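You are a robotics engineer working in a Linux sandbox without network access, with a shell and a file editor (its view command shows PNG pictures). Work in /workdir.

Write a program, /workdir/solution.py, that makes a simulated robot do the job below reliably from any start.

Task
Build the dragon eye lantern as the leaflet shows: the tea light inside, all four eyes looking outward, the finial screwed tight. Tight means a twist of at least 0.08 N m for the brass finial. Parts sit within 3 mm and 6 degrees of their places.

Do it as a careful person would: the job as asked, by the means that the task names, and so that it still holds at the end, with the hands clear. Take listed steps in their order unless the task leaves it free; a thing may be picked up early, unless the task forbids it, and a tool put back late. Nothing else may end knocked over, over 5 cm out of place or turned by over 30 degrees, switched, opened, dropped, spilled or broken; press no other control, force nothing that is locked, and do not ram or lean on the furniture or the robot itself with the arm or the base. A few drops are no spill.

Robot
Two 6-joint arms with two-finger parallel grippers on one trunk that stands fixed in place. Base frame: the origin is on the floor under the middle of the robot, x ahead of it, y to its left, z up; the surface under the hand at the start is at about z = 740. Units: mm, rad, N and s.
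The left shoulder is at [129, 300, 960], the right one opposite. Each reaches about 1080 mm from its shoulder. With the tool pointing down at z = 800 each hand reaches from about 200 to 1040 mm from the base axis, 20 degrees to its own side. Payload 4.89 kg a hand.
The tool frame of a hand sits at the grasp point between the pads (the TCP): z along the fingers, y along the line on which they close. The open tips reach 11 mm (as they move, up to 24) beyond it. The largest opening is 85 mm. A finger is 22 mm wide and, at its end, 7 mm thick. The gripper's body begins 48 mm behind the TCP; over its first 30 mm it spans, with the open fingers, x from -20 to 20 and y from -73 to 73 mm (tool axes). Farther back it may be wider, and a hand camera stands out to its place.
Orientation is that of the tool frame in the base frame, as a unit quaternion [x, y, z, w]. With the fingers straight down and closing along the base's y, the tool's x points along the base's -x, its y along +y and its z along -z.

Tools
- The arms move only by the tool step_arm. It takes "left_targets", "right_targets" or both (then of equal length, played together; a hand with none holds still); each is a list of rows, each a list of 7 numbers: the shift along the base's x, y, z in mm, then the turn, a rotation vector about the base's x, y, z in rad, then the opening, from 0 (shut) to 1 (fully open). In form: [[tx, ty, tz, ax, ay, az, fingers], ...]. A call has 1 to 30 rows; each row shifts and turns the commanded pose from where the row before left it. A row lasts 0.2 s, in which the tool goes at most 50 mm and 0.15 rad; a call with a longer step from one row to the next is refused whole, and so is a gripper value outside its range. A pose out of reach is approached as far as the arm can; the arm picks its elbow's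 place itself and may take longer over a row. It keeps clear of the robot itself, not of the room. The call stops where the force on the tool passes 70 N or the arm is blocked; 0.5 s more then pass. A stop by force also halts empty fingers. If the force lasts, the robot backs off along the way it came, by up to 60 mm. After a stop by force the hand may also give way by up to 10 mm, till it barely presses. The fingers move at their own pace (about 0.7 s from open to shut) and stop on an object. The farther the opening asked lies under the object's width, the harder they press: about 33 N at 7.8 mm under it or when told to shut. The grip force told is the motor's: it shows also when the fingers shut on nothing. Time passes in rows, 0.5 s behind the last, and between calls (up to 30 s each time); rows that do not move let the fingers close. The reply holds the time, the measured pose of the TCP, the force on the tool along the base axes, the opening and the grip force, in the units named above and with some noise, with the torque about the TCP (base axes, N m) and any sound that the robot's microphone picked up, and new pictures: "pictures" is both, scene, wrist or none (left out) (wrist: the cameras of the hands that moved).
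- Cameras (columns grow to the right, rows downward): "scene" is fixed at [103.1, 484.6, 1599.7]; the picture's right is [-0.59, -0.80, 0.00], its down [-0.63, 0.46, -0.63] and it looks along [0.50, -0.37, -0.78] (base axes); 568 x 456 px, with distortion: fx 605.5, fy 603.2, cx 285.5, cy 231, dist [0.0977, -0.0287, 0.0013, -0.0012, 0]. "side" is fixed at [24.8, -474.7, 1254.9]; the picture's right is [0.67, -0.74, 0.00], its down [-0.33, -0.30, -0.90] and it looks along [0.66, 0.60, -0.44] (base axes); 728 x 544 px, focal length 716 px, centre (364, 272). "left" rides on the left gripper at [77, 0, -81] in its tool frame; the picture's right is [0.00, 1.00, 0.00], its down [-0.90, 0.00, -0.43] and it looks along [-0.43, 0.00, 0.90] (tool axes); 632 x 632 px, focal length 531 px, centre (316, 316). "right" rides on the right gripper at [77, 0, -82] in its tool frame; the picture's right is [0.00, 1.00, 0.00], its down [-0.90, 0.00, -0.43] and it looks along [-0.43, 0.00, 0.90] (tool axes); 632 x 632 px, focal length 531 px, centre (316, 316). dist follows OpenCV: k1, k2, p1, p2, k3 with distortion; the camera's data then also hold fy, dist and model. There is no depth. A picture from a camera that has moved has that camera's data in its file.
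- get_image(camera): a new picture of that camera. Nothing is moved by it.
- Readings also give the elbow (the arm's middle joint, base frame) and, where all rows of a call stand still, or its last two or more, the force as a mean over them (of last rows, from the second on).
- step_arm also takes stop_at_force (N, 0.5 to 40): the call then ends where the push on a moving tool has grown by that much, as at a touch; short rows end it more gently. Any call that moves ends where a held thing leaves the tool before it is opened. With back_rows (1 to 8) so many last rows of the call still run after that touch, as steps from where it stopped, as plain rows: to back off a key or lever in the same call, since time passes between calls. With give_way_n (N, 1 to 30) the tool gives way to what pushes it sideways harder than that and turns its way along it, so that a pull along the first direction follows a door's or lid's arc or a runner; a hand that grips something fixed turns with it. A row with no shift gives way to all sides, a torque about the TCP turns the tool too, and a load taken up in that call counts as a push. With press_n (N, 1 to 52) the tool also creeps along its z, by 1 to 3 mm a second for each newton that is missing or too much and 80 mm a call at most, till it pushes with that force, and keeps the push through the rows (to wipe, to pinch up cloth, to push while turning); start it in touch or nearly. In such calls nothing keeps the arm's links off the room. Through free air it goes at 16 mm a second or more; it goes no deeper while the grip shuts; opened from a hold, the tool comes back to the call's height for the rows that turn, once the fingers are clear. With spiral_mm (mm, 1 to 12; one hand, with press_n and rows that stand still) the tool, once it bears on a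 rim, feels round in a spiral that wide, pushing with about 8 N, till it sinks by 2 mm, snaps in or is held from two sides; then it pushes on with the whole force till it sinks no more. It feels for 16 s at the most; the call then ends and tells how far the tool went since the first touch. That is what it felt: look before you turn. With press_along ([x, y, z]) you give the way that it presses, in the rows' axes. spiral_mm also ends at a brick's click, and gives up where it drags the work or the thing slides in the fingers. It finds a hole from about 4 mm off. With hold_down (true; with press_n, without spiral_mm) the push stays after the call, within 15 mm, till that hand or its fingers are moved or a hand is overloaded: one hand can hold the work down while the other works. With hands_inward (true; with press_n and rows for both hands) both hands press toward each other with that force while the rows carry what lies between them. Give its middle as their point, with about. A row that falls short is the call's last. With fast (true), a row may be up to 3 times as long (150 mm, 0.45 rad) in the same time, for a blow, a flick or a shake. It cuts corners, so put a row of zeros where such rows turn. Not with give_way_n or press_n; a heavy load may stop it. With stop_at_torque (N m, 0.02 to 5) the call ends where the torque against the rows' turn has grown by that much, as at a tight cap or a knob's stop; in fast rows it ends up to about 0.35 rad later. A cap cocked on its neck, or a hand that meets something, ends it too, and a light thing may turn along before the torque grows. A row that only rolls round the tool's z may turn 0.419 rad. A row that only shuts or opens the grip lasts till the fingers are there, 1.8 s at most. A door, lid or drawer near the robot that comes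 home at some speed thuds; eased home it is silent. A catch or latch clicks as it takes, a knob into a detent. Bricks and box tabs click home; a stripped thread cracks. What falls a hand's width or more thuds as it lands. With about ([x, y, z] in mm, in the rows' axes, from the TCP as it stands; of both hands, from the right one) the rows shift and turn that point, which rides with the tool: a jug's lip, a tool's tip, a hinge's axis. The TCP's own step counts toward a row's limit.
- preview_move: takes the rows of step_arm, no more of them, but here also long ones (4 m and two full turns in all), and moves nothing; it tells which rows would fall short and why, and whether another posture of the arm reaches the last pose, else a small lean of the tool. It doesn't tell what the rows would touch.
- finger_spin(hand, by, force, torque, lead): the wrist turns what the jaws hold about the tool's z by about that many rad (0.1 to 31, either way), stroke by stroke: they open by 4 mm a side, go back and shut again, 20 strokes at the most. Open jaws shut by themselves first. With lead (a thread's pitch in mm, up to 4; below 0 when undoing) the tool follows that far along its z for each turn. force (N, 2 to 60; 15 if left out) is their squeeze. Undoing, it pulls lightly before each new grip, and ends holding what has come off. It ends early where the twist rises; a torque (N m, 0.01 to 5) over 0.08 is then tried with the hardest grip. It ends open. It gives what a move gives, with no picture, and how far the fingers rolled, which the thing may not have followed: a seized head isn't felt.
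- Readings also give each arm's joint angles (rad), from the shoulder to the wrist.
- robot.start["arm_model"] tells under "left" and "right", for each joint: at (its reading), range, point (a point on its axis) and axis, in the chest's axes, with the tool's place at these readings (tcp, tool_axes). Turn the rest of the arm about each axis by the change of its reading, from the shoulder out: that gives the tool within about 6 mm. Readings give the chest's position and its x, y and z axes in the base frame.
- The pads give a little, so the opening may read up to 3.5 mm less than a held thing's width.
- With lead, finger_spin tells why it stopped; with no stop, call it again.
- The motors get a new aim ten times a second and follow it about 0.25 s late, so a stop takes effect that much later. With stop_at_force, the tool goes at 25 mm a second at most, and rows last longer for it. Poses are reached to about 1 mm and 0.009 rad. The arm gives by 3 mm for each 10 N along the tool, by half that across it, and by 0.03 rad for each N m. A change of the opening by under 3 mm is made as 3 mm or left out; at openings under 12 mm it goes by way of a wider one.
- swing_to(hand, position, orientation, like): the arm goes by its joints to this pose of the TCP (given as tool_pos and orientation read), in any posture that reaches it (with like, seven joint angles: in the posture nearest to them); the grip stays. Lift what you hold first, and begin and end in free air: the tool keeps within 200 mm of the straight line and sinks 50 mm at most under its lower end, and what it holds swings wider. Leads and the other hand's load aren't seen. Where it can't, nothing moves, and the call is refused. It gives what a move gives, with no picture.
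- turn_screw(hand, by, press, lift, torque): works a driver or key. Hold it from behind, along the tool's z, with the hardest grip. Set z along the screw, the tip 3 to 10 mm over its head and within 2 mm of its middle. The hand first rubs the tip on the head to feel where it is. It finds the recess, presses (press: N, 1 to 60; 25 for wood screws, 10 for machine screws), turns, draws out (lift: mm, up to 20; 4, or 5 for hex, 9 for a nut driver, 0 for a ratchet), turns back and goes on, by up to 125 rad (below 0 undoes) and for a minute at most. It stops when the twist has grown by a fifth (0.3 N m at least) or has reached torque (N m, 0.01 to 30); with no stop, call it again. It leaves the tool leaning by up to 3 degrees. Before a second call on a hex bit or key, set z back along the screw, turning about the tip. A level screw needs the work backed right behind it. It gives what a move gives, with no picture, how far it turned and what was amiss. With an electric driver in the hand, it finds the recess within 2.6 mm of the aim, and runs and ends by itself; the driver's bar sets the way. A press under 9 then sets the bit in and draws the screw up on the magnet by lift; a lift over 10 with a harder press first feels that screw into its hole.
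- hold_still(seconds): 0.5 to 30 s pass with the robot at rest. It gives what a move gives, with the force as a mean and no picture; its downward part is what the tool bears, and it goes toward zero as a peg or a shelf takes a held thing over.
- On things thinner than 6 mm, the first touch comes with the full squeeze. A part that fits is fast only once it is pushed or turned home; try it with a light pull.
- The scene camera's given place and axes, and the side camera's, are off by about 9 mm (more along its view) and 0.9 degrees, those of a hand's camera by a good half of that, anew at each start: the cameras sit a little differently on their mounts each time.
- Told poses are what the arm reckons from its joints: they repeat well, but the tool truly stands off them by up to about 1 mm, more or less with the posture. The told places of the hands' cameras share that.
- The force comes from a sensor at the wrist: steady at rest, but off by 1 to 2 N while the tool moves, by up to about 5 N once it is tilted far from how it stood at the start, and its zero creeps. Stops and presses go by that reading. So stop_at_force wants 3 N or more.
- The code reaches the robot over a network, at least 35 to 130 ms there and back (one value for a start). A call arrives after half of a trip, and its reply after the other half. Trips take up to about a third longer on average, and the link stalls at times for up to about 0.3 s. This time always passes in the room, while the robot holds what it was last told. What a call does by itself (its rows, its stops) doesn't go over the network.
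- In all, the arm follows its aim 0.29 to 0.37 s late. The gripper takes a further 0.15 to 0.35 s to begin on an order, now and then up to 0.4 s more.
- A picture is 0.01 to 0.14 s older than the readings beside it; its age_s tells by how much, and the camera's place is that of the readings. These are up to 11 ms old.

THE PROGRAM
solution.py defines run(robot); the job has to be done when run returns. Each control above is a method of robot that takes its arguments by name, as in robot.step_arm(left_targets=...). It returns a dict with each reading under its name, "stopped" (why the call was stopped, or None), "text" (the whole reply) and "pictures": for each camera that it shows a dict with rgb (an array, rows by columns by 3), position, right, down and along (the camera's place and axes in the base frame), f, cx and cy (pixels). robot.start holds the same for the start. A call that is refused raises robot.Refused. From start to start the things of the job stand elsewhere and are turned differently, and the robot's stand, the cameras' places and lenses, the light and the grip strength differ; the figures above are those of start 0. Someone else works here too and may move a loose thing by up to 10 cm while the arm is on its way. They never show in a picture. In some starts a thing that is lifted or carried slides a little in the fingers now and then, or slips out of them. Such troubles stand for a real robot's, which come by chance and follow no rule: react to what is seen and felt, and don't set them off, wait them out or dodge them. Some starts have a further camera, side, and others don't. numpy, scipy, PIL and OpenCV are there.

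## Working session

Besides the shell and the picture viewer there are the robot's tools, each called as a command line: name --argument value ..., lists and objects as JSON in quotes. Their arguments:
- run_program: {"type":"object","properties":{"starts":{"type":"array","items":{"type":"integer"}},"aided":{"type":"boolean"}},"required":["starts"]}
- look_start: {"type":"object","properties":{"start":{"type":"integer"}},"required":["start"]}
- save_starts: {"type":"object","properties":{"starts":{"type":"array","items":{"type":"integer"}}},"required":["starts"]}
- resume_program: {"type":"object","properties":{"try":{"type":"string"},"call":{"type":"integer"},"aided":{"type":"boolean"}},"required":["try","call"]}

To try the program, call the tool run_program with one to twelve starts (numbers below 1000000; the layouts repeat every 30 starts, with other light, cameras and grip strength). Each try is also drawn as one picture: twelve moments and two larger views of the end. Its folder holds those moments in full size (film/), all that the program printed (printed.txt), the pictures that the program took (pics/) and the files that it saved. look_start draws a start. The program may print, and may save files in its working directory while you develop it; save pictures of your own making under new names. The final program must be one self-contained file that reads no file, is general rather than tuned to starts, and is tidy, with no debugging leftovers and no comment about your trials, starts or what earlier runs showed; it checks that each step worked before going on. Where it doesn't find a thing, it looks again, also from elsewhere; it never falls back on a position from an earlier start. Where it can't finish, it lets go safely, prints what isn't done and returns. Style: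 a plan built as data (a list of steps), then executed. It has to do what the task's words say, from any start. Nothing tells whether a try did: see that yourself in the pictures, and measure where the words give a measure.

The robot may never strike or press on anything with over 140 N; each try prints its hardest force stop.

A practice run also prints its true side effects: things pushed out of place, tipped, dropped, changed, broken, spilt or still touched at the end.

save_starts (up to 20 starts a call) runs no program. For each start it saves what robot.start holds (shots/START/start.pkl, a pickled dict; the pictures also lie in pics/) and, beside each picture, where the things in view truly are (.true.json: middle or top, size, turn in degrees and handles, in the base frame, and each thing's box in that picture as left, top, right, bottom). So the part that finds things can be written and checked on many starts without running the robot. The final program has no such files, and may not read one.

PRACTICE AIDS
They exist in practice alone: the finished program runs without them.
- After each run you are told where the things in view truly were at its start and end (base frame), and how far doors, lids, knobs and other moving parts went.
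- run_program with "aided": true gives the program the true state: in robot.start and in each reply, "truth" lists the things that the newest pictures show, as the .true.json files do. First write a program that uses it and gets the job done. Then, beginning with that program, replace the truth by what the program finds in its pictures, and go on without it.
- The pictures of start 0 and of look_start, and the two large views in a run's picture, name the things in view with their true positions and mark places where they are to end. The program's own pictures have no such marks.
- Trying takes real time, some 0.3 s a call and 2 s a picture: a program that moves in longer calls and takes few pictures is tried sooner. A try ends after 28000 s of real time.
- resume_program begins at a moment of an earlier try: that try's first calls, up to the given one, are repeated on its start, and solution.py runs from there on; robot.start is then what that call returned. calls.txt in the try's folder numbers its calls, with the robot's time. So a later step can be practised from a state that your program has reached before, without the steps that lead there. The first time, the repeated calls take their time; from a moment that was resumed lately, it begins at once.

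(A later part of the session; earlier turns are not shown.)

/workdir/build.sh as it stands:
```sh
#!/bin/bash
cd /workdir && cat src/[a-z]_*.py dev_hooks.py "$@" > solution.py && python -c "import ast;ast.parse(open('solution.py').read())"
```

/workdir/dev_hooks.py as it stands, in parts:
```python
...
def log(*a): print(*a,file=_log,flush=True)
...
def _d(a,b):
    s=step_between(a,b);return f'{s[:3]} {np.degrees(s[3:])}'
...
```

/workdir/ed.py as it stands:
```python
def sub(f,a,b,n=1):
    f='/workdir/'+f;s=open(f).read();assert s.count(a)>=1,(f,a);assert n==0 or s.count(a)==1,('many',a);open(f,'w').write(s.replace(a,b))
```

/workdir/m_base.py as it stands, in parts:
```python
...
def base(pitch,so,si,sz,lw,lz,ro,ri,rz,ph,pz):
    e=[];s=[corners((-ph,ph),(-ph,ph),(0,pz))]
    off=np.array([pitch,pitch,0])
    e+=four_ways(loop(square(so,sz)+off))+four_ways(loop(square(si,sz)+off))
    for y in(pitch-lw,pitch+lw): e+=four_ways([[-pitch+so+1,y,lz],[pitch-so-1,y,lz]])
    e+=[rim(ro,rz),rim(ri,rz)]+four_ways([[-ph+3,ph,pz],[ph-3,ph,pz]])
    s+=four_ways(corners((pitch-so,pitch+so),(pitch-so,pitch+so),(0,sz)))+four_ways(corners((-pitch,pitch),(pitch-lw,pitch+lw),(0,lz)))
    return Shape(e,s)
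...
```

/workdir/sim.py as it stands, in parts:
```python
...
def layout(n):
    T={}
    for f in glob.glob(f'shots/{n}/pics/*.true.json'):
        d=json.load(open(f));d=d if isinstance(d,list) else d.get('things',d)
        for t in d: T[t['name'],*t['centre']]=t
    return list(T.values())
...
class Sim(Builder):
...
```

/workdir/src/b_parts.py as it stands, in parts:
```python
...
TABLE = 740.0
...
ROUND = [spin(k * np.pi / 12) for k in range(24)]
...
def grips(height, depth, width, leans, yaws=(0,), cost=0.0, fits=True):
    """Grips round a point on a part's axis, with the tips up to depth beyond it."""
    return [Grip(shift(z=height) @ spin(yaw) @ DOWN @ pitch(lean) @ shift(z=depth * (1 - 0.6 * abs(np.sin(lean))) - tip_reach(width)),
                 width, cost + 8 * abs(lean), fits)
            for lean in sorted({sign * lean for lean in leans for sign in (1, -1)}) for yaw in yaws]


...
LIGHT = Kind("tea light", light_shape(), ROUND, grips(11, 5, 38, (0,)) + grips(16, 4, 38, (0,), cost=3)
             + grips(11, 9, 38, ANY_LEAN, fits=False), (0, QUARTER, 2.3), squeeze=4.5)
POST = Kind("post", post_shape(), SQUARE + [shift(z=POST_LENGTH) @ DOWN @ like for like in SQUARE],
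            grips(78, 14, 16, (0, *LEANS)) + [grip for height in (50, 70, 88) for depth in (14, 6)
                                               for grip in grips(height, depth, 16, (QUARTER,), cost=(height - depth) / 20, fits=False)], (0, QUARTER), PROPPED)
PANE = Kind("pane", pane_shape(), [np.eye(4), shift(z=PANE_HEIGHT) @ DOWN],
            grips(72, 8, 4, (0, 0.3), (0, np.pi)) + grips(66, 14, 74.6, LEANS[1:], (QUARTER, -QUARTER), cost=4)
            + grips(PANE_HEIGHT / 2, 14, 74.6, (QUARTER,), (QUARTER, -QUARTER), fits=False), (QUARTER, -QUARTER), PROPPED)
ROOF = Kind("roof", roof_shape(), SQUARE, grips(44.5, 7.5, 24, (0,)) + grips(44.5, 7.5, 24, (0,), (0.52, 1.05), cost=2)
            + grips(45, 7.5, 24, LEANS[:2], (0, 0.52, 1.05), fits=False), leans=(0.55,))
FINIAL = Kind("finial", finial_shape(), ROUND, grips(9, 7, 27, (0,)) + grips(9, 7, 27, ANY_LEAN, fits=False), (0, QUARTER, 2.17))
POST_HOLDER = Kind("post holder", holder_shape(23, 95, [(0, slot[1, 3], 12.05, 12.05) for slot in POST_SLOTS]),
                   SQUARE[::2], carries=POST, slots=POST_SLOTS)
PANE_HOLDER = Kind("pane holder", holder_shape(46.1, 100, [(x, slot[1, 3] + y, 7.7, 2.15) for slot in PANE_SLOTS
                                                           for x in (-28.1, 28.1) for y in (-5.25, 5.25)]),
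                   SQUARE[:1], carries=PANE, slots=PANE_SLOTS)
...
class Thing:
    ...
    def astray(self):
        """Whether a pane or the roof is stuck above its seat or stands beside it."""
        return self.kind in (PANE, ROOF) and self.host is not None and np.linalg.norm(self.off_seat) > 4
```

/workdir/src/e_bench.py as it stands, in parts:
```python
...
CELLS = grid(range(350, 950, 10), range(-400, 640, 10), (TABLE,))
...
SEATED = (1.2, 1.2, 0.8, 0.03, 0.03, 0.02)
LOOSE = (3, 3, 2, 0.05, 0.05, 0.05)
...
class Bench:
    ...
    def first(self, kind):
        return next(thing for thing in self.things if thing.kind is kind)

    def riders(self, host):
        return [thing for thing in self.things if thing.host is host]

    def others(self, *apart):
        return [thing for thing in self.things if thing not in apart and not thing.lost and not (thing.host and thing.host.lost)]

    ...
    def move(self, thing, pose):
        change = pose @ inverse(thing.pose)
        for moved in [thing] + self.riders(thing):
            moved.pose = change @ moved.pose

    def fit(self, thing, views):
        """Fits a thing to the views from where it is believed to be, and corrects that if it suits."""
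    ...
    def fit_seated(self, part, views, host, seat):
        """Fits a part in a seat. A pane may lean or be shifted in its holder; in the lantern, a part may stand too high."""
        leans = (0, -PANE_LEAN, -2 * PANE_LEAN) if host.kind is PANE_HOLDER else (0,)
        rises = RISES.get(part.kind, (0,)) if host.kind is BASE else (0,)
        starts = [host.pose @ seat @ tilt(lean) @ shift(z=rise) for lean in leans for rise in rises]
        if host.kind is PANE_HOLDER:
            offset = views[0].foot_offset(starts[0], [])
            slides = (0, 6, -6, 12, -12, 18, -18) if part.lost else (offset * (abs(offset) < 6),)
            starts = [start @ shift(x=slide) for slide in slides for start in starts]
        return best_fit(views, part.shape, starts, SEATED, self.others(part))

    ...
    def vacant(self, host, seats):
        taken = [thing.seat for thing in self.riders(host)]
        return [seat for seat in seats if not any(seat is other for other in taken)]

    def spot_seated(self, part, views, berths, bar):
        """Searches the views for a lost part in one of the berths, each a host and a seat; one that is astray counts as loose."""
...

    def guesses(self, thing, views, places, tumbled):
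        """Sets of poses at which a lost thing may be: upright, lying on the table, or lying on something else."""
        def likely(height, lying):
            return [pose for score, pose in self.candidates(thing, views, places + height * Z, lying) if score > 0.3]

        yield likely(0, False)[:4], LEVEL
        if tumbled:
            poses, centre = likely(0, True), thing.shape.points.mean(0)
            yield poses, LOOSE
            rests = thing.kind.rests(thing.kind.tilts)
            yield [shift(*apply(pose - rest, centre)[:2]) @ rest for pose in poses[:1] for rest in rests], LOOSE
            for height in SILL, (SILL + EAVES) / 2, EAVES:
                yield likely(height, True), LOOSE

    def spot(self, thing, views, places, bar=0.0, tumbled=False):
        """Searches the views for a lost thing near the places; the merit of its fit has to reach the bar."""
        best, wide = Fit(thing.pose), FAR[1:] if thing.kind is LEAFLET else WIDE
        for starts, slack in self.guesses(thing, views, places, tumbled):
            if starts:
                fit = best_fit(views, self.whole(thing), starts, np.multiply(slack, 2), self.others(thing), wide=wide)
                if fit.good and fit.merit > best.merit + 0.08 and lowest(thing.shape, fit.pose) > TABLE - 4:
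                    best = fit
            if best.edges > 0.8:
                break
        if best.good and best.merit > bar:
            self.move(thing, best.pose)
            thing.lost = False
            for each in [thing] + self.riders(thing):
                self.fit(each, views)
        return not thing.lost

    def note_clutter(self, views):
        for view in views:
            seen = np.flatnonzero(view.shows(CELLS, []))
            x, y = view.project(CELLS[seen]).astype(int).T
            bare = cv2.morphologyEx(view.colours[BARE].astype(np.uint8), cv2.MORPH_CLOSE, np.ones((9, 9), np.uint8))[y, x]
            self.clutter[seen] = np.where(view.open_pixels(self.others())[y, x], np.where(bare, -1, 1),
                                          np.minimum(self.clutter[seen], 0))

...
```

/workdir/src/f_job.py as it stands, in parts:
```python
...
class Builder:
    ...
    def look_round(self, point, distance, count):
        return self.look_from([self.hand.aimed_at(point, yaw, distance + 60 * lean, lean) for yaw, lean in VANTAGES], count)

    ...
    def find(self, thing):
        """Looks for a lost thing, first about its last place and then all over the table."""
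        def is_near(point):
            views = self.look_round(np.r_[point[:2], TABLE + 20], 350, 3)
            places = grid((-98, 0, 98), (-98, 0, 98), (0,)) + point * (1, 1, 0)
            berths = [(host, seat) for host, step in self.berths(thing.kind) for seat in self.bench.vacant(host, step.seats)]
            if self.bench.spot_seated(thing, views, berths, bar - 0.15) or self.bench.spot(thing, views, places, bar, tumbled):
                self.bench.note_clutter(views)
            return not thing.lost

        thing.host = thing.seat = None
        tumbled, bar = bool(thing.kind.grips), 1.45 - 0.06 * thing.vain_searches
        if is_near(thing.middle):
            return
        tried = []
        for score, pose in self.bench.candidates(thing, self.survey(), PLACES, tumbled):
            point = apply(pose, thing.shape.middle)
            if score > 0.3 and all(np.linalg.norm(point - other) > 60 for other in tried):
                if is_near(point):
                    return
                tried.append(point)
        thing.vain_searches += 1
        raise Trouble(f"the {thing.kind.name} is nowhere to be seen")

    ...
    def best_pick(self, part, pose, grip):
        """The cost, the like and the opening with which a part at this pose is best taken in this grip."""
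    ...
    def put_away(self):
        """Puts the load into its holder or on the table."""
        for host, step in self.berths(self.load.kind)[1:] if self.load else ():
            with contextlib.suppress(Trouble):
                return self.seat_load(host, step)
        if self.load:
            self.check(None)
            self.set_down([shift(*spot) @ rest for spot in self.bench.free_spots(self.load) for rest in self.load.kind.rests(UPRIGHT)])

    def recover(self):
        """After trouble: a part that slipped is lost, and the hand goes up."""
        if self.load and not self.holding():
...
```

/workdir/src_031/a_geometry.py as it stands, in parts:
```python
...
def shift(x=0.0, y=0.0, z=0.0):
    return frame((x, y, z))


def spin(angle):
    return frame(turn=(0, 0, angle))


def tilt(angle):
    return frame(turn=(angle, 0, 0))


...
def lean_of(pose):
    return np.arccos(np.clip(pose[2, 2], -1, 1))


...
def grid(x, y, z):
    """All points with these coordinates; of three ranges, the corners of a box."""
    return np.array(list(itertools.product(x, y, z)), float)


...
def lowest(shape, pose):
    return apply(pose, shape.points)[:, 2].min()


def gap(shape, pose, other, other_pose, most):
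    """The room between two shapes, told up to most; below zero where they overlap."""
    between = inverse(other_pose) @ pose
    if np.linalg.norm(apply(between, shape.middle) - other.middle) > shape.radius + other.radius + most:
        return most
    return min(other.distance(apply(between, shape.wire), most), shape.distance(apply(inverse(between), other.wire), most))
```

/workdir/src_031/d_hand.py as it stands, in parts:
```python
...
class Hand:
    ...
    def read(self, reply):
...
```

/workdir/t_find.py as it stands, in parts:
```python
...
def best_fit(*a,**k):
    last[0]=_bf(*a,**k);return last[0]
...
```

```bash
cd /workdir && cp -r src src_033 && cat > e1.py <<'EOF'
from ed import sub
sub('src/e_bench.py','''    def guesses(self, thing, views, places, tumbled):
        """Sets of poses at which a lost thing may be: upright, lying on the table, or lying on something else."""
''','''    def hovers(self, thing, pose, room):
        """Whether a thing at this pose keeps this much room from the table and from all other things."""
        return (lowest(thing.shape, pose) > TABLE + room
                and all(gap(thing.shape, pose, other.shape, other.pose, room) >= room for other in self.others(thing)))

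    def landed(self, thing, pose):
        while self.hovers(thing, pose, 1):
            pose = shift(z=-2) @ pose
        return pose

    def guesses(self, thing, views, places, tumbled):
        """Sets of poses at which a lost thing may be: upright, straight below its last pose, on its side, or on something else."""
''')
sub('src/e_bench.py','''        if tumbled:
            poses, centre''','''        if tumbled:
            yield [self.landed(thing, shift(*aside) @ thing.pose) for aside in grid((0, -8, 8), (0, -8, 8), (0,))], LOOSE
            poses, centre''')
sub('src/e_bench.py','''                if fit.good and fit.merit > best.merit + 0.08 and lowest(thing.shape, fit.pose) > TABLE - 4:
                    best = fit''','''                rests = lowest(thing.shape, fit.pose) > TABLE - 4 and not self.hovers(thing, fit.pose, 6)
                if fit.good and fit.merit > best.merit + 0.08 and rests:
                    best = fit''')
EOF
python e1.py && export OMP_NUM_THREADS=1 && time python t_find.py '033_*' 2>&1 | cut -c1-220
```

```text
033_start40 tea light [14, 15, 16] NONE m0.22 n255 e0.18 f0.00 c0.02 tilt 0 | true [244.0, 542.0, 21.0] tilt 0 d=1002.6 23s
033_start41 tea light [14, 15, 16] spot m1.97 n246 e0.84 f0.66 c0.93 tilt 1 | true [579.0, 54.0, 873.0] tilt 0 d=2.6 1s
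033_start42 roof [72, 73, 74] spot m2.12 n834 e0.92 f0.74 c0.94 tilt 0 | true [620.0, -170.0, 772.0] tilt 0 d=0.6 1s
033_start43 pane [39, 40, 41] seated m1.61 n242 e0.73 f0.49 c0.81 tilt 5 | true [556.0, 353.0, 793.0] tilt 6 d=1.1 3s
033_start44 tea light [14, 15, 16] spot m2.06 n225 e0.85 f0.75 c0.95 tilt 0 | true [518.0, 154.0, 761.0] tilt 0 d=1.7 1s
033_start44 post [30, 31, 32] spot m1.89 n289 e0.86 f0.61 c0.81 tilt 0 | true [606.0, 122.0, 790.0] tilt 0 d=1.3 5s
033_start44 pane [79, 80, 81] seated m1.73 n267 e0.81 f0.58 c0.75 tilt 6 | true [471.0, 396.0, 793.0] tilt 6 d=2.0 2s
033_start44 finial [111, 112, 113] spot m2.24 n120 e0.94 f0.82 c0.96 tilt 0 | true [461.0, 297.0, 755.0] tilt 0 d=1.8 0s
033_start44 finial [116, 117, 118] spot m2.26 n122 e0.96 f0.82 c0.95 tilt 0 | true [461.0, 298.0, 755.0] tilt 0 d=1.3 0s
033_start45 tea light [14, 15, 16] spot m2.28 n207 e0.97 f0.84 c0.93 tilt 0 | true [471.0, -162.0, 761.0] tilt 0 d=0.9 1s
033_start45 post [25, 26, 27] NONE m0.53 n589 e0.28 f0.04 c0.38 tilt 0 | true [461.0, -83.0, 802.0] tilt 10 d=116.8 34s
033_start45 post [130, 131, 132] seated m1.30 n328 e0.63 f0.29 c0.87 tilt 1 | true [461.0, -83.0, 802.0] tilt 10 d=7.8 4s
033_start46 tea light [14, 15, 16] spot m2.02 n176 e0.84 f0.70 c0.94 tilt 0 | true [402.0, 39.0, 761.0] tilt 0 d=0.8 1s
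033_start46 post [30, 31, 32] NONE m0.50 n589 e0.25 f0.04 c0.40 tilt 0 | true [575.0, -21.0, 802.0] tilt 10 d=117.3 31s
033_start46 pane [106, 107, 108] spot m2.15 n493 e0.85 f0.82 c0.98 tilt 91 | true [451.0, 246.0, 745.0] tilt 90 d=2.9 18s
033_start46 pane [115, 116, 117] seated m1.81 n254 e0.91 f0.50 c0.86 tilt 0 | true [522.0, 146.0, 809.0] tilt 0 d=1.5 6s
033_start46 roof [131, 132, 133] spot m1.59 n838 e0.66 f0.46 c0.98 tilt 0 | true [514.0, -168.0, 772.0] tilt 0 d=1.2 27s
033_start46 finial [143, 144, 145] spot m1.84 n256 e0.80 f0.59 c0.88 tilt 125 | true [421.0, 128.0, 750.0] tilt 125 d=1.1 8s
033_start47 tea light [14, 15, 16] spot m2.35 n208 e0.96 f0.91 c0.94 tilt 0 | true [637.0, -109.0, 761.0] tilt 0 d=1.0 1s
033_start47 post [30, 31, 32] spot m1.77 n626 e0.70 f0.55 c1.00 tilt 90 | true [557.0, 61.0, 748.0] tilt 90 d=2.3 35s
033_start47 pane [81, 82, 83] seated m1.64 n279 e0.74 f0.51 c0.83 tilt 5 | true [663.0, 380.0, 793.0] tilt 6 d=1.8 10s
033_start47 roof [92, 93, 94] spot m1.78 n821 e0.77 f0.56 c0.88 tilt 0 | true [633.0, -218.0, 772.0] tilt 0 d=1.5 15s
033_start47 finial [104, 105, 106] spot m1.88 n212 e0.84 f0.58 c0.92 tilt 124 | true [674.0, 226.0, 750.0] tilt 125 d=0.8 6s
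real	1m58.812s
user	3m52.564s
sys	0m0.524s
```

```bash
cd /workdir && cat > e1.py <<'EOF'
from ed import sub
sub('src/b_parts.py','''        """Whether a pane or the roof is stuck above its seat or stands beside it."""
        return self.kind in (PANE, ROOF) and self.host is not None and np.linalg.norm(self.off_seat) > 4''','''        """Whether a post hangs askew in its socket, or a pane or the roof is stuck above its seat or stands beside it."""
        if self.host and self.kind is POST:
            return lean_of(self.pose) > 0.12
        return bool(self.host) and self.kind in (PANE, ROOF) and np.linalg.norm(self.off_seat) > 4''')
sub('src/e_bench.py','''        """Fits a part in a seat. A pane may lean or be shifted in its holder; in the lantern, a part may stand too high."""''',
'''        """Fits a part in a seat, where it may lean, be shifted or stand too high."""''')
sub('src/e_bench.py','''        return best_fit(views, part.shape, starts, SEATED, self.others(part))''','''        if part.kind is POST and part.lost:
            starts += [starts[0] @ turn @ shift(y=1.2, z=1) @ tilt(0.17) @ inverse(turn) for turn in ROUND[::3]]
        return best_fit(views, part.shape, starts, SEATED, self.others(part))''')
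sub('src/f_job.py','''            views = self.look_round(np.r_[point[:2], TABLE + 20], 350, 3)
            places = grid((-98, 0, 98), (-98, 0, 98), (0,)) + point * (1, 1, 0)
            berths = [(host, seat) for host, step in self.berths(thing.kind) for seat in self.bench.vacant(host, step.seats)]
            if self.bench.spot_seated(thing, views, berths, bar - 0.15) or self.bench.spot(thing, views, places, bar, tumbled):
                self.bench.note_clutter(views)
            return not thing.lost
''','''            with contextlib.suppress(Trouble):
                views = self.look_round(np.r_[point[:2], TABLE + 20], 350, 3)
                places = grid((-98, 0, 98), (-98, 0, 98), (0,)) + point * (1, 1, 0)
                berths = [(host, seat) for host, step in self.berths(thing.kind) for seat in self.bench.vacant(host, step.seats)]
                if self.bench.spot_seated(thing, views, berths, bar - 0.15) or self.bench.spot(thing, views, places, bar, tumbled):
                    self.bench.note_clutter(views)
            return not thing.lost
''')
sub('src/f_job.py','''            if score > 0.3 and all(''','''            if score > 0.3 and point[0] > CELLS[:, 0].min() and all(''')
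EOF
python e1.py && export OMP_NUM_THREADS=1 && time python t_find.py '033_*,031_*' post 2>&1 | cut -c1-220; cat sim.py
```

```text
033_start44 post [30, 31, 32] spot m1.89 n289 e0.86 f0.61 c0.81 tilt 0 | true [606.0, 122.0, 790.0] tilt 0 d=1.3 8s
033_start45 post [25, 26, 27] seated m1.98 n341 e0.90 f0.63 c0.93 tilt 10 | true [461.0, -83.0, 802.0] tilt 10 d=0.7 5s
033_start45 post [130, 131, 132] seated m2.08 n371 e0.86 f0.73 c0.93 tilt 10 | true [461.0, -83.0, 802.0] tilt 10 d=1.3 6s
033_start46 post [30, 31, 32] seated m1.99 n319 e0.87 f0.65 c0.97 tilt 10 | true [575.0, -21.0, 802.0] tilt 10 d=0.8 7s
033_start47 post [30, 31, 32] spot m1.77 n626 e0.70 f0.55 c1.00 tilt 90 | true [557.0, 61.0, 748.0] tilt 90 d=2.3 37s
031_start32 post [24, 25, 26] spot m2.23 n693 e0.96 f0.79 c0.99 tilt 90 | true [539.0, 95.0, 748.0] tilt 90 d=0.6 14s
031_start33 post [27, 28, 29] spot m2.00 n763 e0.94 f0.58 c0.99 tilt 90 | true [600.0, 155.0, 776.0] tilt 90 d=0.8 23s
031_start33 post [117, 118, 119] NONE m0.00 n0 e0.00 f0.00 c0.00 tilt 0 | true [600.0, 155.0, 776.0] tilt 90 d=148.9 31s
031_start34 post [25, 26, 27] spot m2.00 n673 e0.90 f0.62 c0.98 tilt 89 | true [469.0, 93.0, 748.0] tilt 90 d=0.4 14s
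031_start36 post [40, 41, 42] spot m1.93 n537 e0.80 f0.65 c0.97 tilt 90 | true [656.0, 54.0, 748.0] tilt 90 d=2.5 15s
031_start39 post [37, 38, 39] spot m2.03 n240 e0.89 f0.73 c0.81 tilt 0 | true [567.0, 101.0, 790.0] tilt 0 d=0.2 8s
# dev-only: symbolic run of the planner on true layouts (no vision, no physics)
exec(open('off.py').read())
import json
def layout(n):
    T={}
    for f in glob.glob(f'shots/{n}/pics/*.true.json'):
        d=json.load(open(f));d=d if isinstance(d,list) else d.get('things',d)
        for t in d: T[t['name'],*t['centre']]=t
    return list(T.values())
class SimHand(Hand):
    def __init__(h):
        h.side,h.sign,h.shoulder='left',1,np.array([60.,420,960]);h.pose=h.aim=pointing_down((504,520,1075),0);h.grip=85;h.settled=1;h.opening=85;h.pinch=9
        h.mount=load('runs/027_start16',0).hand.mount
    def play(h,steps,**o):
        h.aim=h.pose=functools.reduce(nudged,steps,h.aim);return None
    def feel(h,legs,force):
        h.aim=h.pose=legs[-1][0];return 'touch' if len(legs)>1 or legs[0][1]<2 else None
class Sim(Builder):
    def __init__(s,n,wall=606):
        s.hand,s.bench=SimHand(),Bench();s.leaflet,s.base=s.bench.add(LEAFLET),s.bench.add(BASE)
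        for kind in PANE_HOLDER,POST_HOLDER,ROOF,LIGHT,FINIAL: s.bench.add(kind)
        s.load=s.held=s.width=None;s.oriented,s.twist=True,None;s.bench.wall=wall;s.notes=[]
        s.bench.clutter[:]=-1;s.bench.clutter[CELLS[:,1]<-260]=1;L=layout(n)
        for t in L:
            k=NAMES.get(t['name'])
            if k and k not in (POST,PANE):
                th=next(x for x in s.bench.things if x.kind is k);s.bench.move(th,at_height(true_pose(t),TABLE));th.lost=False
        s.missing=[t.kind.name for t in s.bench.things if t.lost]
        for t in [t for t in s.bench.things if t.lost]: s.bench.things.remove(t)
    def holding(s): return s.load is not None
    def look(s):
        if s.load: s.load.pose=s.hand.pose@s.held
        class V:
            def eye_votes(v,p): return 0
        return V()
    def sight(s,*a): pass
    def sight_load(s,v): pass
    def screw_down(s): s.twist=.17
    def stage(s,part,goals): s.notes.append('stage '+part.kind.name);return super().stage(part,goals)
    def pick(s,part,grip):
        if grip.cost>0: s.notes.append(f'{part.kind.name}:{grip.cost:.1f}')
        return super().pick(part,grip)
Bench.fit=lambda s,t,v:None
if __name__=='__main__':
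    for n in range(int(sys.argv[1]),int(sys.argv[2])):
        t=time.time();b=Sim(n);out=[]
        import io
        with contextlib.redirect_stdout(io.StringIO()) as f: b.build()
        print(n,b.missing,b.notes,sorted(set(l for l in f.getvalue().split('\n') if l and 'is built' not in l)),f'{time.time()-t:.0f}s',flush=True)
real	1m27.476s
user	2m47.428s
sys	0m0.291s
```

```bash
cd /workdir && cat > t_reach.py <<'EOF'
exec(open('sim.py').read().split("if __name__")[0])
b=Sim(0)
b.bench.things=[b.base]+[t for t in b.bench.things if t.kind in (ROOF,LIGHT,FINIAL)]
b.bench.clutter[:]=-1
allp={k:[] for k in ('lantern roof','electric tea light','brass finial','lantern base','post holder','pane holder')}
for n in range(30):
    for t in layout(n):
        if t['name'] in allp: allp[t['name']].append(t['centre'][:2])
for k,v in allp.items():
    v=np.array(v);print(k,v.min(0),v.max(0),'far',np.hypot(*(v-[60,420]).T).max().round())
parts=b.bench.things[1:];b.bench.things=[]
for part in parts[:2]:
    print(part.kind.name)
    for x in range(900,340,-50):
        print(x,''.join('#' if np.isfinite(b.best_pick(part,shift(x,y,TABLE),part.kind.grips[0])[0]) else '.' for y in range(620,-500,-20)))
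print('y from 620 to -480 step 20')
EOF
OMP_NUM_THREADS=1 python t_reach.py
```

```text
lantern roof [ 402. -236.] [810. -32.] far 952.0
electric tea light [ 401. -194.] [831. 225.] far 901.0
brass finial [400. 116.] [853. 505.] far 799.0
lantern base [377. 102.] [758. 260.] far 748.0
post holder [416. -52.] [729. 106.] far 796.0
pane holder [427. 299.] [698. 434.] far 640.0
roof
900 ..........###############...............................
850 ..........#####################.........................
800 ..........#########################.....................
750 ..........############################..................
700 .........################################...............
650 .........###################################............
600 .........#####################################..........
550 .........######################################.........
500 ........#########################################.......
450 ........##########################################......
400 .......############################################.....
350 .....###############################################....
tea light
900 ..........################..............................
850 ..........#####################.........................
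800 ..........##########################....................
750 ..........#############################.................
700 .........#################################..............
650 .........###################################............
600 .........#####################################..........
550 .........#######################################........
500 ........#########################################.......
450 ........###########################################.....
400 .......#############################################....
350 .....##.......#######################################...
y from 620 to -480 step 20
```

```bash
cd /workdir && export OMP_NUM_THREADS=1 && (python sim.py 0 15 > s1.txt & python sim.py 15 30 > s2.txt; wait; cat s1.txt s2.txt | cut -c1-200); grep -h "moved\|someone" -i runs/0*/printed.txt | head
```

```text
0 [] [] ['Not done: tea light, post, pane, roof, finial', 'Trouble: the tea light does not go in.'] 4s
1 ['leaflet'] [] ['Not done: tea light, post, pane, roof, finial', 'Trouble: the tea light does not go in.'] 3s
2 [] [] ['Not done: tea light, post, pane, roof, finial', 'Trouble: the tea light does not go in.'] 4s
3 ['leaflet'] [] ['Not done: tea light, post, pane, roof, finial', 'Trouble: the tea light does not go in.'] 3s
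4 ['leaflet'] [] ['Not done: tea light, post, pane, roof, finial', 'Trouble: the tea light does not go in.'] 4s
5 [] [] ['Not done: tea light, post, pane, roof, finial', 'Trouble: the tea light does not go in.'] 4s
6 [] [] ['Not done: tea light, post, pane, roof, finial', 'Trouble: the tea light does not go in.'] 4s
7 ['leaflet'] [] ['Not done: tea light, post, pane, roof, finial', 'Trouble: the tea light does not go in.'] 3s
8 ['leaflet'] [] ['Not done: tea light, post, pane, roof, finial', 'Trouble: the tea light does not go in.'] 3s
9 ['leaflet'] [] ['Not done: tea light, post, pane, roof, finial', 'Trouble: the tea light does not go in.'] 4s
10 [] [] ['Not done: tea light, post, pane, roof, finial', 'Trouble: the tea light does not go in.'] 4s
11 ['leaflet'] [] ['Not done: tea light, post, pane, roof, finial', 'Trouble: the tea light does not go in.'] 3s
12 ['leaflet'] [] ['Not done: tea light, post, pane, roof, finial', 'Trouble: the tea light does not go in.'] 3s
13 [] [] ['Not done: tea light, post, pane, roof, finial', 'Trouble: the tea light does not go in.'] 4s
14 ['leaflet'] [] ['Not done: tea light, post, pane, roof, finial', 'Trouble: the tea light does not go in.'] 4s
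15 ['leaflet'] [] ['Not done: tea light, post, pane, roof, finial', 'Trouble: the tea light does not go in.'] 4s
16 ['leaflet'] [] ['Not done: tea light, post, pane, roof, finial', 'Trouble: the tea light does not go in.'] 4s
17 [] [] ['Not done: tea light, post, pane, roof, finial', 'Trouble: the tea light does not go in.'] 4s
18 [] [] ['Not done: tea light, post, pane, roof, finial', 'Trouble: the tea light does not go in.'] 4s
19 ['leaflet'] ['stage tea light', 'tea light:2.4'] ['Not done: tea light, post, pane, roof, finial', 'Trouble: the tea light does not go in.'] 5s
20 ['leaflet'] [] ['Not done: tea light, post, pane, roof, finial', 'Trouble: the tea light does not go in.'] 3s
21 [] [] ['Not done: tea light, post, pane, roof, finial', 'Trouble: the tea light does not go in.'] 4s
22 ['leaflet'] [] ['Not done: tea light, post, pane, roof, finial', 'Trouble: the tea light does not go in.'] 3s
23 ['leaflet'] [] ['Not done: tea light, post, pane, roof, finial', 'Trouble: the tea light does not go in.'] 3s
24 [] [] ['Not done: tea light, post, pane, roof, finial', 'Trouble: the tea light does not go in.'] 4s
25 [] [] ['Not done: tea light, post, pane, roof, finial', 'Trouble: the tea light does not go in.'] 4s
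26 ['leaflet'] [] ['Not done: tea light, post, pane, roof, finial', 'Trouble: the tea light does not go in.'] 4s
27 [] [] ['Not done: tea light, post, pane, roof, finial', 'Trouble: the tea light does not go in.'] 4s
28 [] [] ['Not done: tea light, post, pane, roof, finial', 'Trouble: the tea light does not go in.'] 4s
29 ['leaflet'] [] ['Not done: tea light, post, pane, roof, finial', 'Trouble: the tea light does not go in.'] 4s
moved    read-cmd [-0.4 -0.8 -0.1] cam-cmd [-0.1  -0.52  0.02] [ 0.05  0.07 -0.01]
```

```bash
cd /workdir && python - <<'EOF'
from ed import sub
sub('sim.py',"h.aim=h.pose=legs[-1][0];return","h.aim=h.pose=shift(z=8*(len(legs)>1 and legs[-1][0][2,3]<legs[-2][0][2,3]-6)+10.9*(legs[0][1]==1.0))@legs[-1][0];return")
sub('sim.py',"b=Sim(n);out=[]","""b=Sim(n);out=[]
        if len(sys.argv)>3:
            rng=np.random.default_rng(n+int(sys.argv[3]))
            for th in [x for x in b.bench.things if x.kind in (ROOF,LIGHT,FINIAL)]:
                for _ in range(50):
                    a=rng.uniform(0,6.28);P=shift(100*np.cos(a),100*np.sin(a))@th.pose
                    if P[0,3]>380 and P[1,3]<540 and all(gap(th.shape,P,o.shape,o.pose,5)>=5 for o in b.bench.others(th)): th.pose=P;break
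            b.notes.append([(x.kind.name,x.pose[:2,3].round()) for x in b.bench.things if x.kind in (ROOF,LIGHT,FINIAL)])""")
EOF
export OMP_NUM_THREADS=1 && (python sim.py 0 15 > s1.txt & python sim.py 15 30 > s2.txt; wait; cat s1.txt s2.txt | cut -c1-200 | grep -v '\[\] \[\] [0-9]*s')
```

```text
3 ['leaflet'] ['stage finial', 'finial:2.4'] [] 3s
4 ['leaflet'] ['stage finial', 'finial:2.4'] [] 2s
5 [] ['stage finial', 'finial:2.4'] [] 2s
10 [] ['stage finial', 'finial:2.4'] [] 2s
12 ['leaflet'] ['stage roof', 'roof:2.4'] [] 1s
13 [] ['stage roof', 'roof:2.4'] [] 1s
14 ['leaflet'] ['pane:2.4'] [] 1s
19 ['leaflet'] ['stage tea light', 'tea light:2.4'] [] 2s
20 ['leaflet'] ['stage finial', 'finial:2.4'] [] 3s
```

```bash
cd /workdir && export OMP_NUM_THREADS=1 && (timeout 550 python sim.py 0 15 100 > s1.txt & timeout 550 python sim.py 15 30 100 > s2.txt; wait; cat s1.txt s2.txt | sed 's/array//g; s/\.,/,/g' | cut -c1-330 | grep -v ')\]\] \[\] [0-9]*s')
```

```text
1 ['leaflet'] [[('roof', ([ 697, -208.])), ('tea light', ([446,  16.])), ('finial', ([692, 235.]))], 'stage roof', 'roof:2.4'] [] 2s
2 [] [[('roof', ([604, -88.])), ('tea light', ([434, 198.])), ('finial', ([709, 201.]))], 'stage finial', 'finial:2.4'] [] 3s
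3 ['leaflet'] [[('roof', ([ 673, -224.])), ('tea light', ([836, -23.])), ('finial', ([764, 537.]))], 'stage roof', 'roof:2.4', 'stage finial', 'finial:4.4'] [] 2s
4 ['leaflet'] [[('roof', ([ 713, -227.])), ('tea light', ([ 489, -224.])), ('finial', ([551, 540.]))], 'stage roof', 'roof:2.4', 'stage finial', 'finial:4.4'] [] 2s
6 [] [[('roof', ([ 720, -180.])), ('tea light', ([ 579, -169.])), ('finial', ([570, 506.]))], 'stage roof', 'roof:2.4', 'stage finial', 'finial:2.4'] [] 2s
7 ['leaflet'] [[('roof', ([ 578, -314.])), ('tea light', ([ 688, -186.])), ('finial', ([404, 163.]))], 'stage roof', 'roof:2.4'] [] 1s
8 ['leaflet'] [[('roof', ([ 729, -218.])), ('tea light', ([450, -20.])), ('finial', ([890, 341.]))], 'stage roof', 'roof:2.4'] [] 1s
10 [] [[('roof', ([678, -89.])), ('tea light', ([417, -14.])), ('finial', ([555, 536.]))], 'stage finial', 'finial:4.4'] [] 2s
12 ['leaflet'] [[('roof', ([ 858, -125.])), ('tea light', ([ 640, -138.])), ('finial', ([861, 244.]))], 'stage roof', 'roof:4.4'] [] 1s
13 [] [[('roof', ([ 900, -124.])), ('tea light', ([630, -86.])), ('finial', ([615, 222.]))], 'tea light:3.0', 'stage roof', 'roof:4.4', 'stage finial', 'finial:2.4'] [] 3s
14 ['leaflet'] [[('roof', ([ 509, -208.])), ('tea light', ([566, 303.])), ('finial', ([432, 202.]))], 'pane:2.4'] [] 1s
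15 ['leaflet'] [[('roof', ([ 634, -290.])), ('tea light', ([ 389, -218.])), ('finial', ([506, 158.]))], 'stage roof', 'roof:2.4', 'stage finial', 'finial:2.4'] [] 3s
16 ['leaflet'] [[('roof', ([ 587, -248.])), ('tea light', ([497,  11.])), ('finial', ([410, 211.]))], 'tea light:3.0'] [] 1s
17 [] [[('roof', ([ 704, -299.])), ('tea light', ([ 557, -169.])), ('finial', ([723, 445.]))], 'stage roof', 'roof:2.4', 'stage finial', 'finial:2.4'] [] 2s
18 [] [[('roof', ([ 493, -271.])), ('tea light', ([486,  77.])), ('finial', ([686, 447.]))], 'stage finial', 'finial:2.4'] [] 3s
19 ['leaflet'] [[('roof', ([ 735, -255.])), ('tea light', ([ 820, -145.])), ('finial', ([895, 232.]))], 'stage tea light', 'tea light:2.4', 'stage roof', 'roof:2.4'] [] 2s
22 ['leaflet'] [[('roof', ([ 683, -271.])), ('tea light', ([442,  47.])), ('finial', ([799, 268.]))], 'stage roof', 'roof:2.4'] [] 1s
23 ['leaflet'] [[('roof', ([ 674, -123.])), ('tea light', ([609,  17.])), ('finial', ([570, 494.]))], 'stage finial', 'finial:2.4'] [] 2s
24 [] [[('roof', ([ 470, -321.])), ('tea light', ([ 765, -228.])), ('finial', ([670, 188.]))], 'stage tea light', 'tea light:2.4'] [] 2s
25 [] [[('roof', ([ 738, -207.])), ('tea light', ([ 422, -158.])), ('finial', ([393, 309.]))], 'stage roof', 'roof:2.4'] [] 1s
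27 [] [[('roof', ([821, -96.])), ('tea light', ([ 513, -156.])), ('finial', ([554, 255.]))], 'stage roof', 'roof:2.4'] [] 2s
29 ['leaflet'] [[('roof', ([ 773, -114.])), ('tea light', ([664, 125.])), ('finial', ([436, 267.]))], 'stage roof', 'roof:2.4'] [] 2s
```

```bash
cd /workdir && cat > x_move.py <<'EOF'

# dev-only: falsifies the belief about a thing's place, as if it had been moved while the arm is on its way
_rng=[None];_todo={}
_adv=Builder.advance
def _adv_move(s,step):
    if _rng[0] is None:
        r=_rng[0]=np.random.default_rng(int(abs(s.base.pose[0,3]*7+s.base.pose[1,3]*13)//20)+MOVE_SEED)
        _todo.update({('base',int(r.integers(0,5))):1,('base',int(r.integers(5,11))):1,('pick',int(r.integers(1,5))):1,('pick',int(r.integers(5,9))):1,('pick',9):1})
    r=_rng[0];n=len(s.bench.riders(s.base));key=('base' if s.load else 'pick',n)
    if _todo.pop(key,None):
        th=s.base if s.load else s.bench.first({POST:POST_HOLDER,PANE:PANE_HOLDER}.get(step.part,step.part))
        for _ in range(200):
            a=r.uniform(0,6.28);d=r.choice([12,25,50,75,100]);P=shift(d*np.cos(a),d*np.sin(a))@th.pose@spin(r.uniform(-.3,.3))
            if P[0,3]>400 and all(gap(th.shape,P,o.shape,o.pose,5)>=5 for o in s.bench.others(th,s.load,*s.bench.riders(th))):
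                log(f'DROP (moved) {th.kind.name} n={n} by {_d(th.pose,P)}');s.bench.move(th,P);break
    return _adv(s,step)
Builder.advance=_adv_move
MOVE_SEED=1
EOF
./build.sh x_move.py
```

```text
(no output)
```

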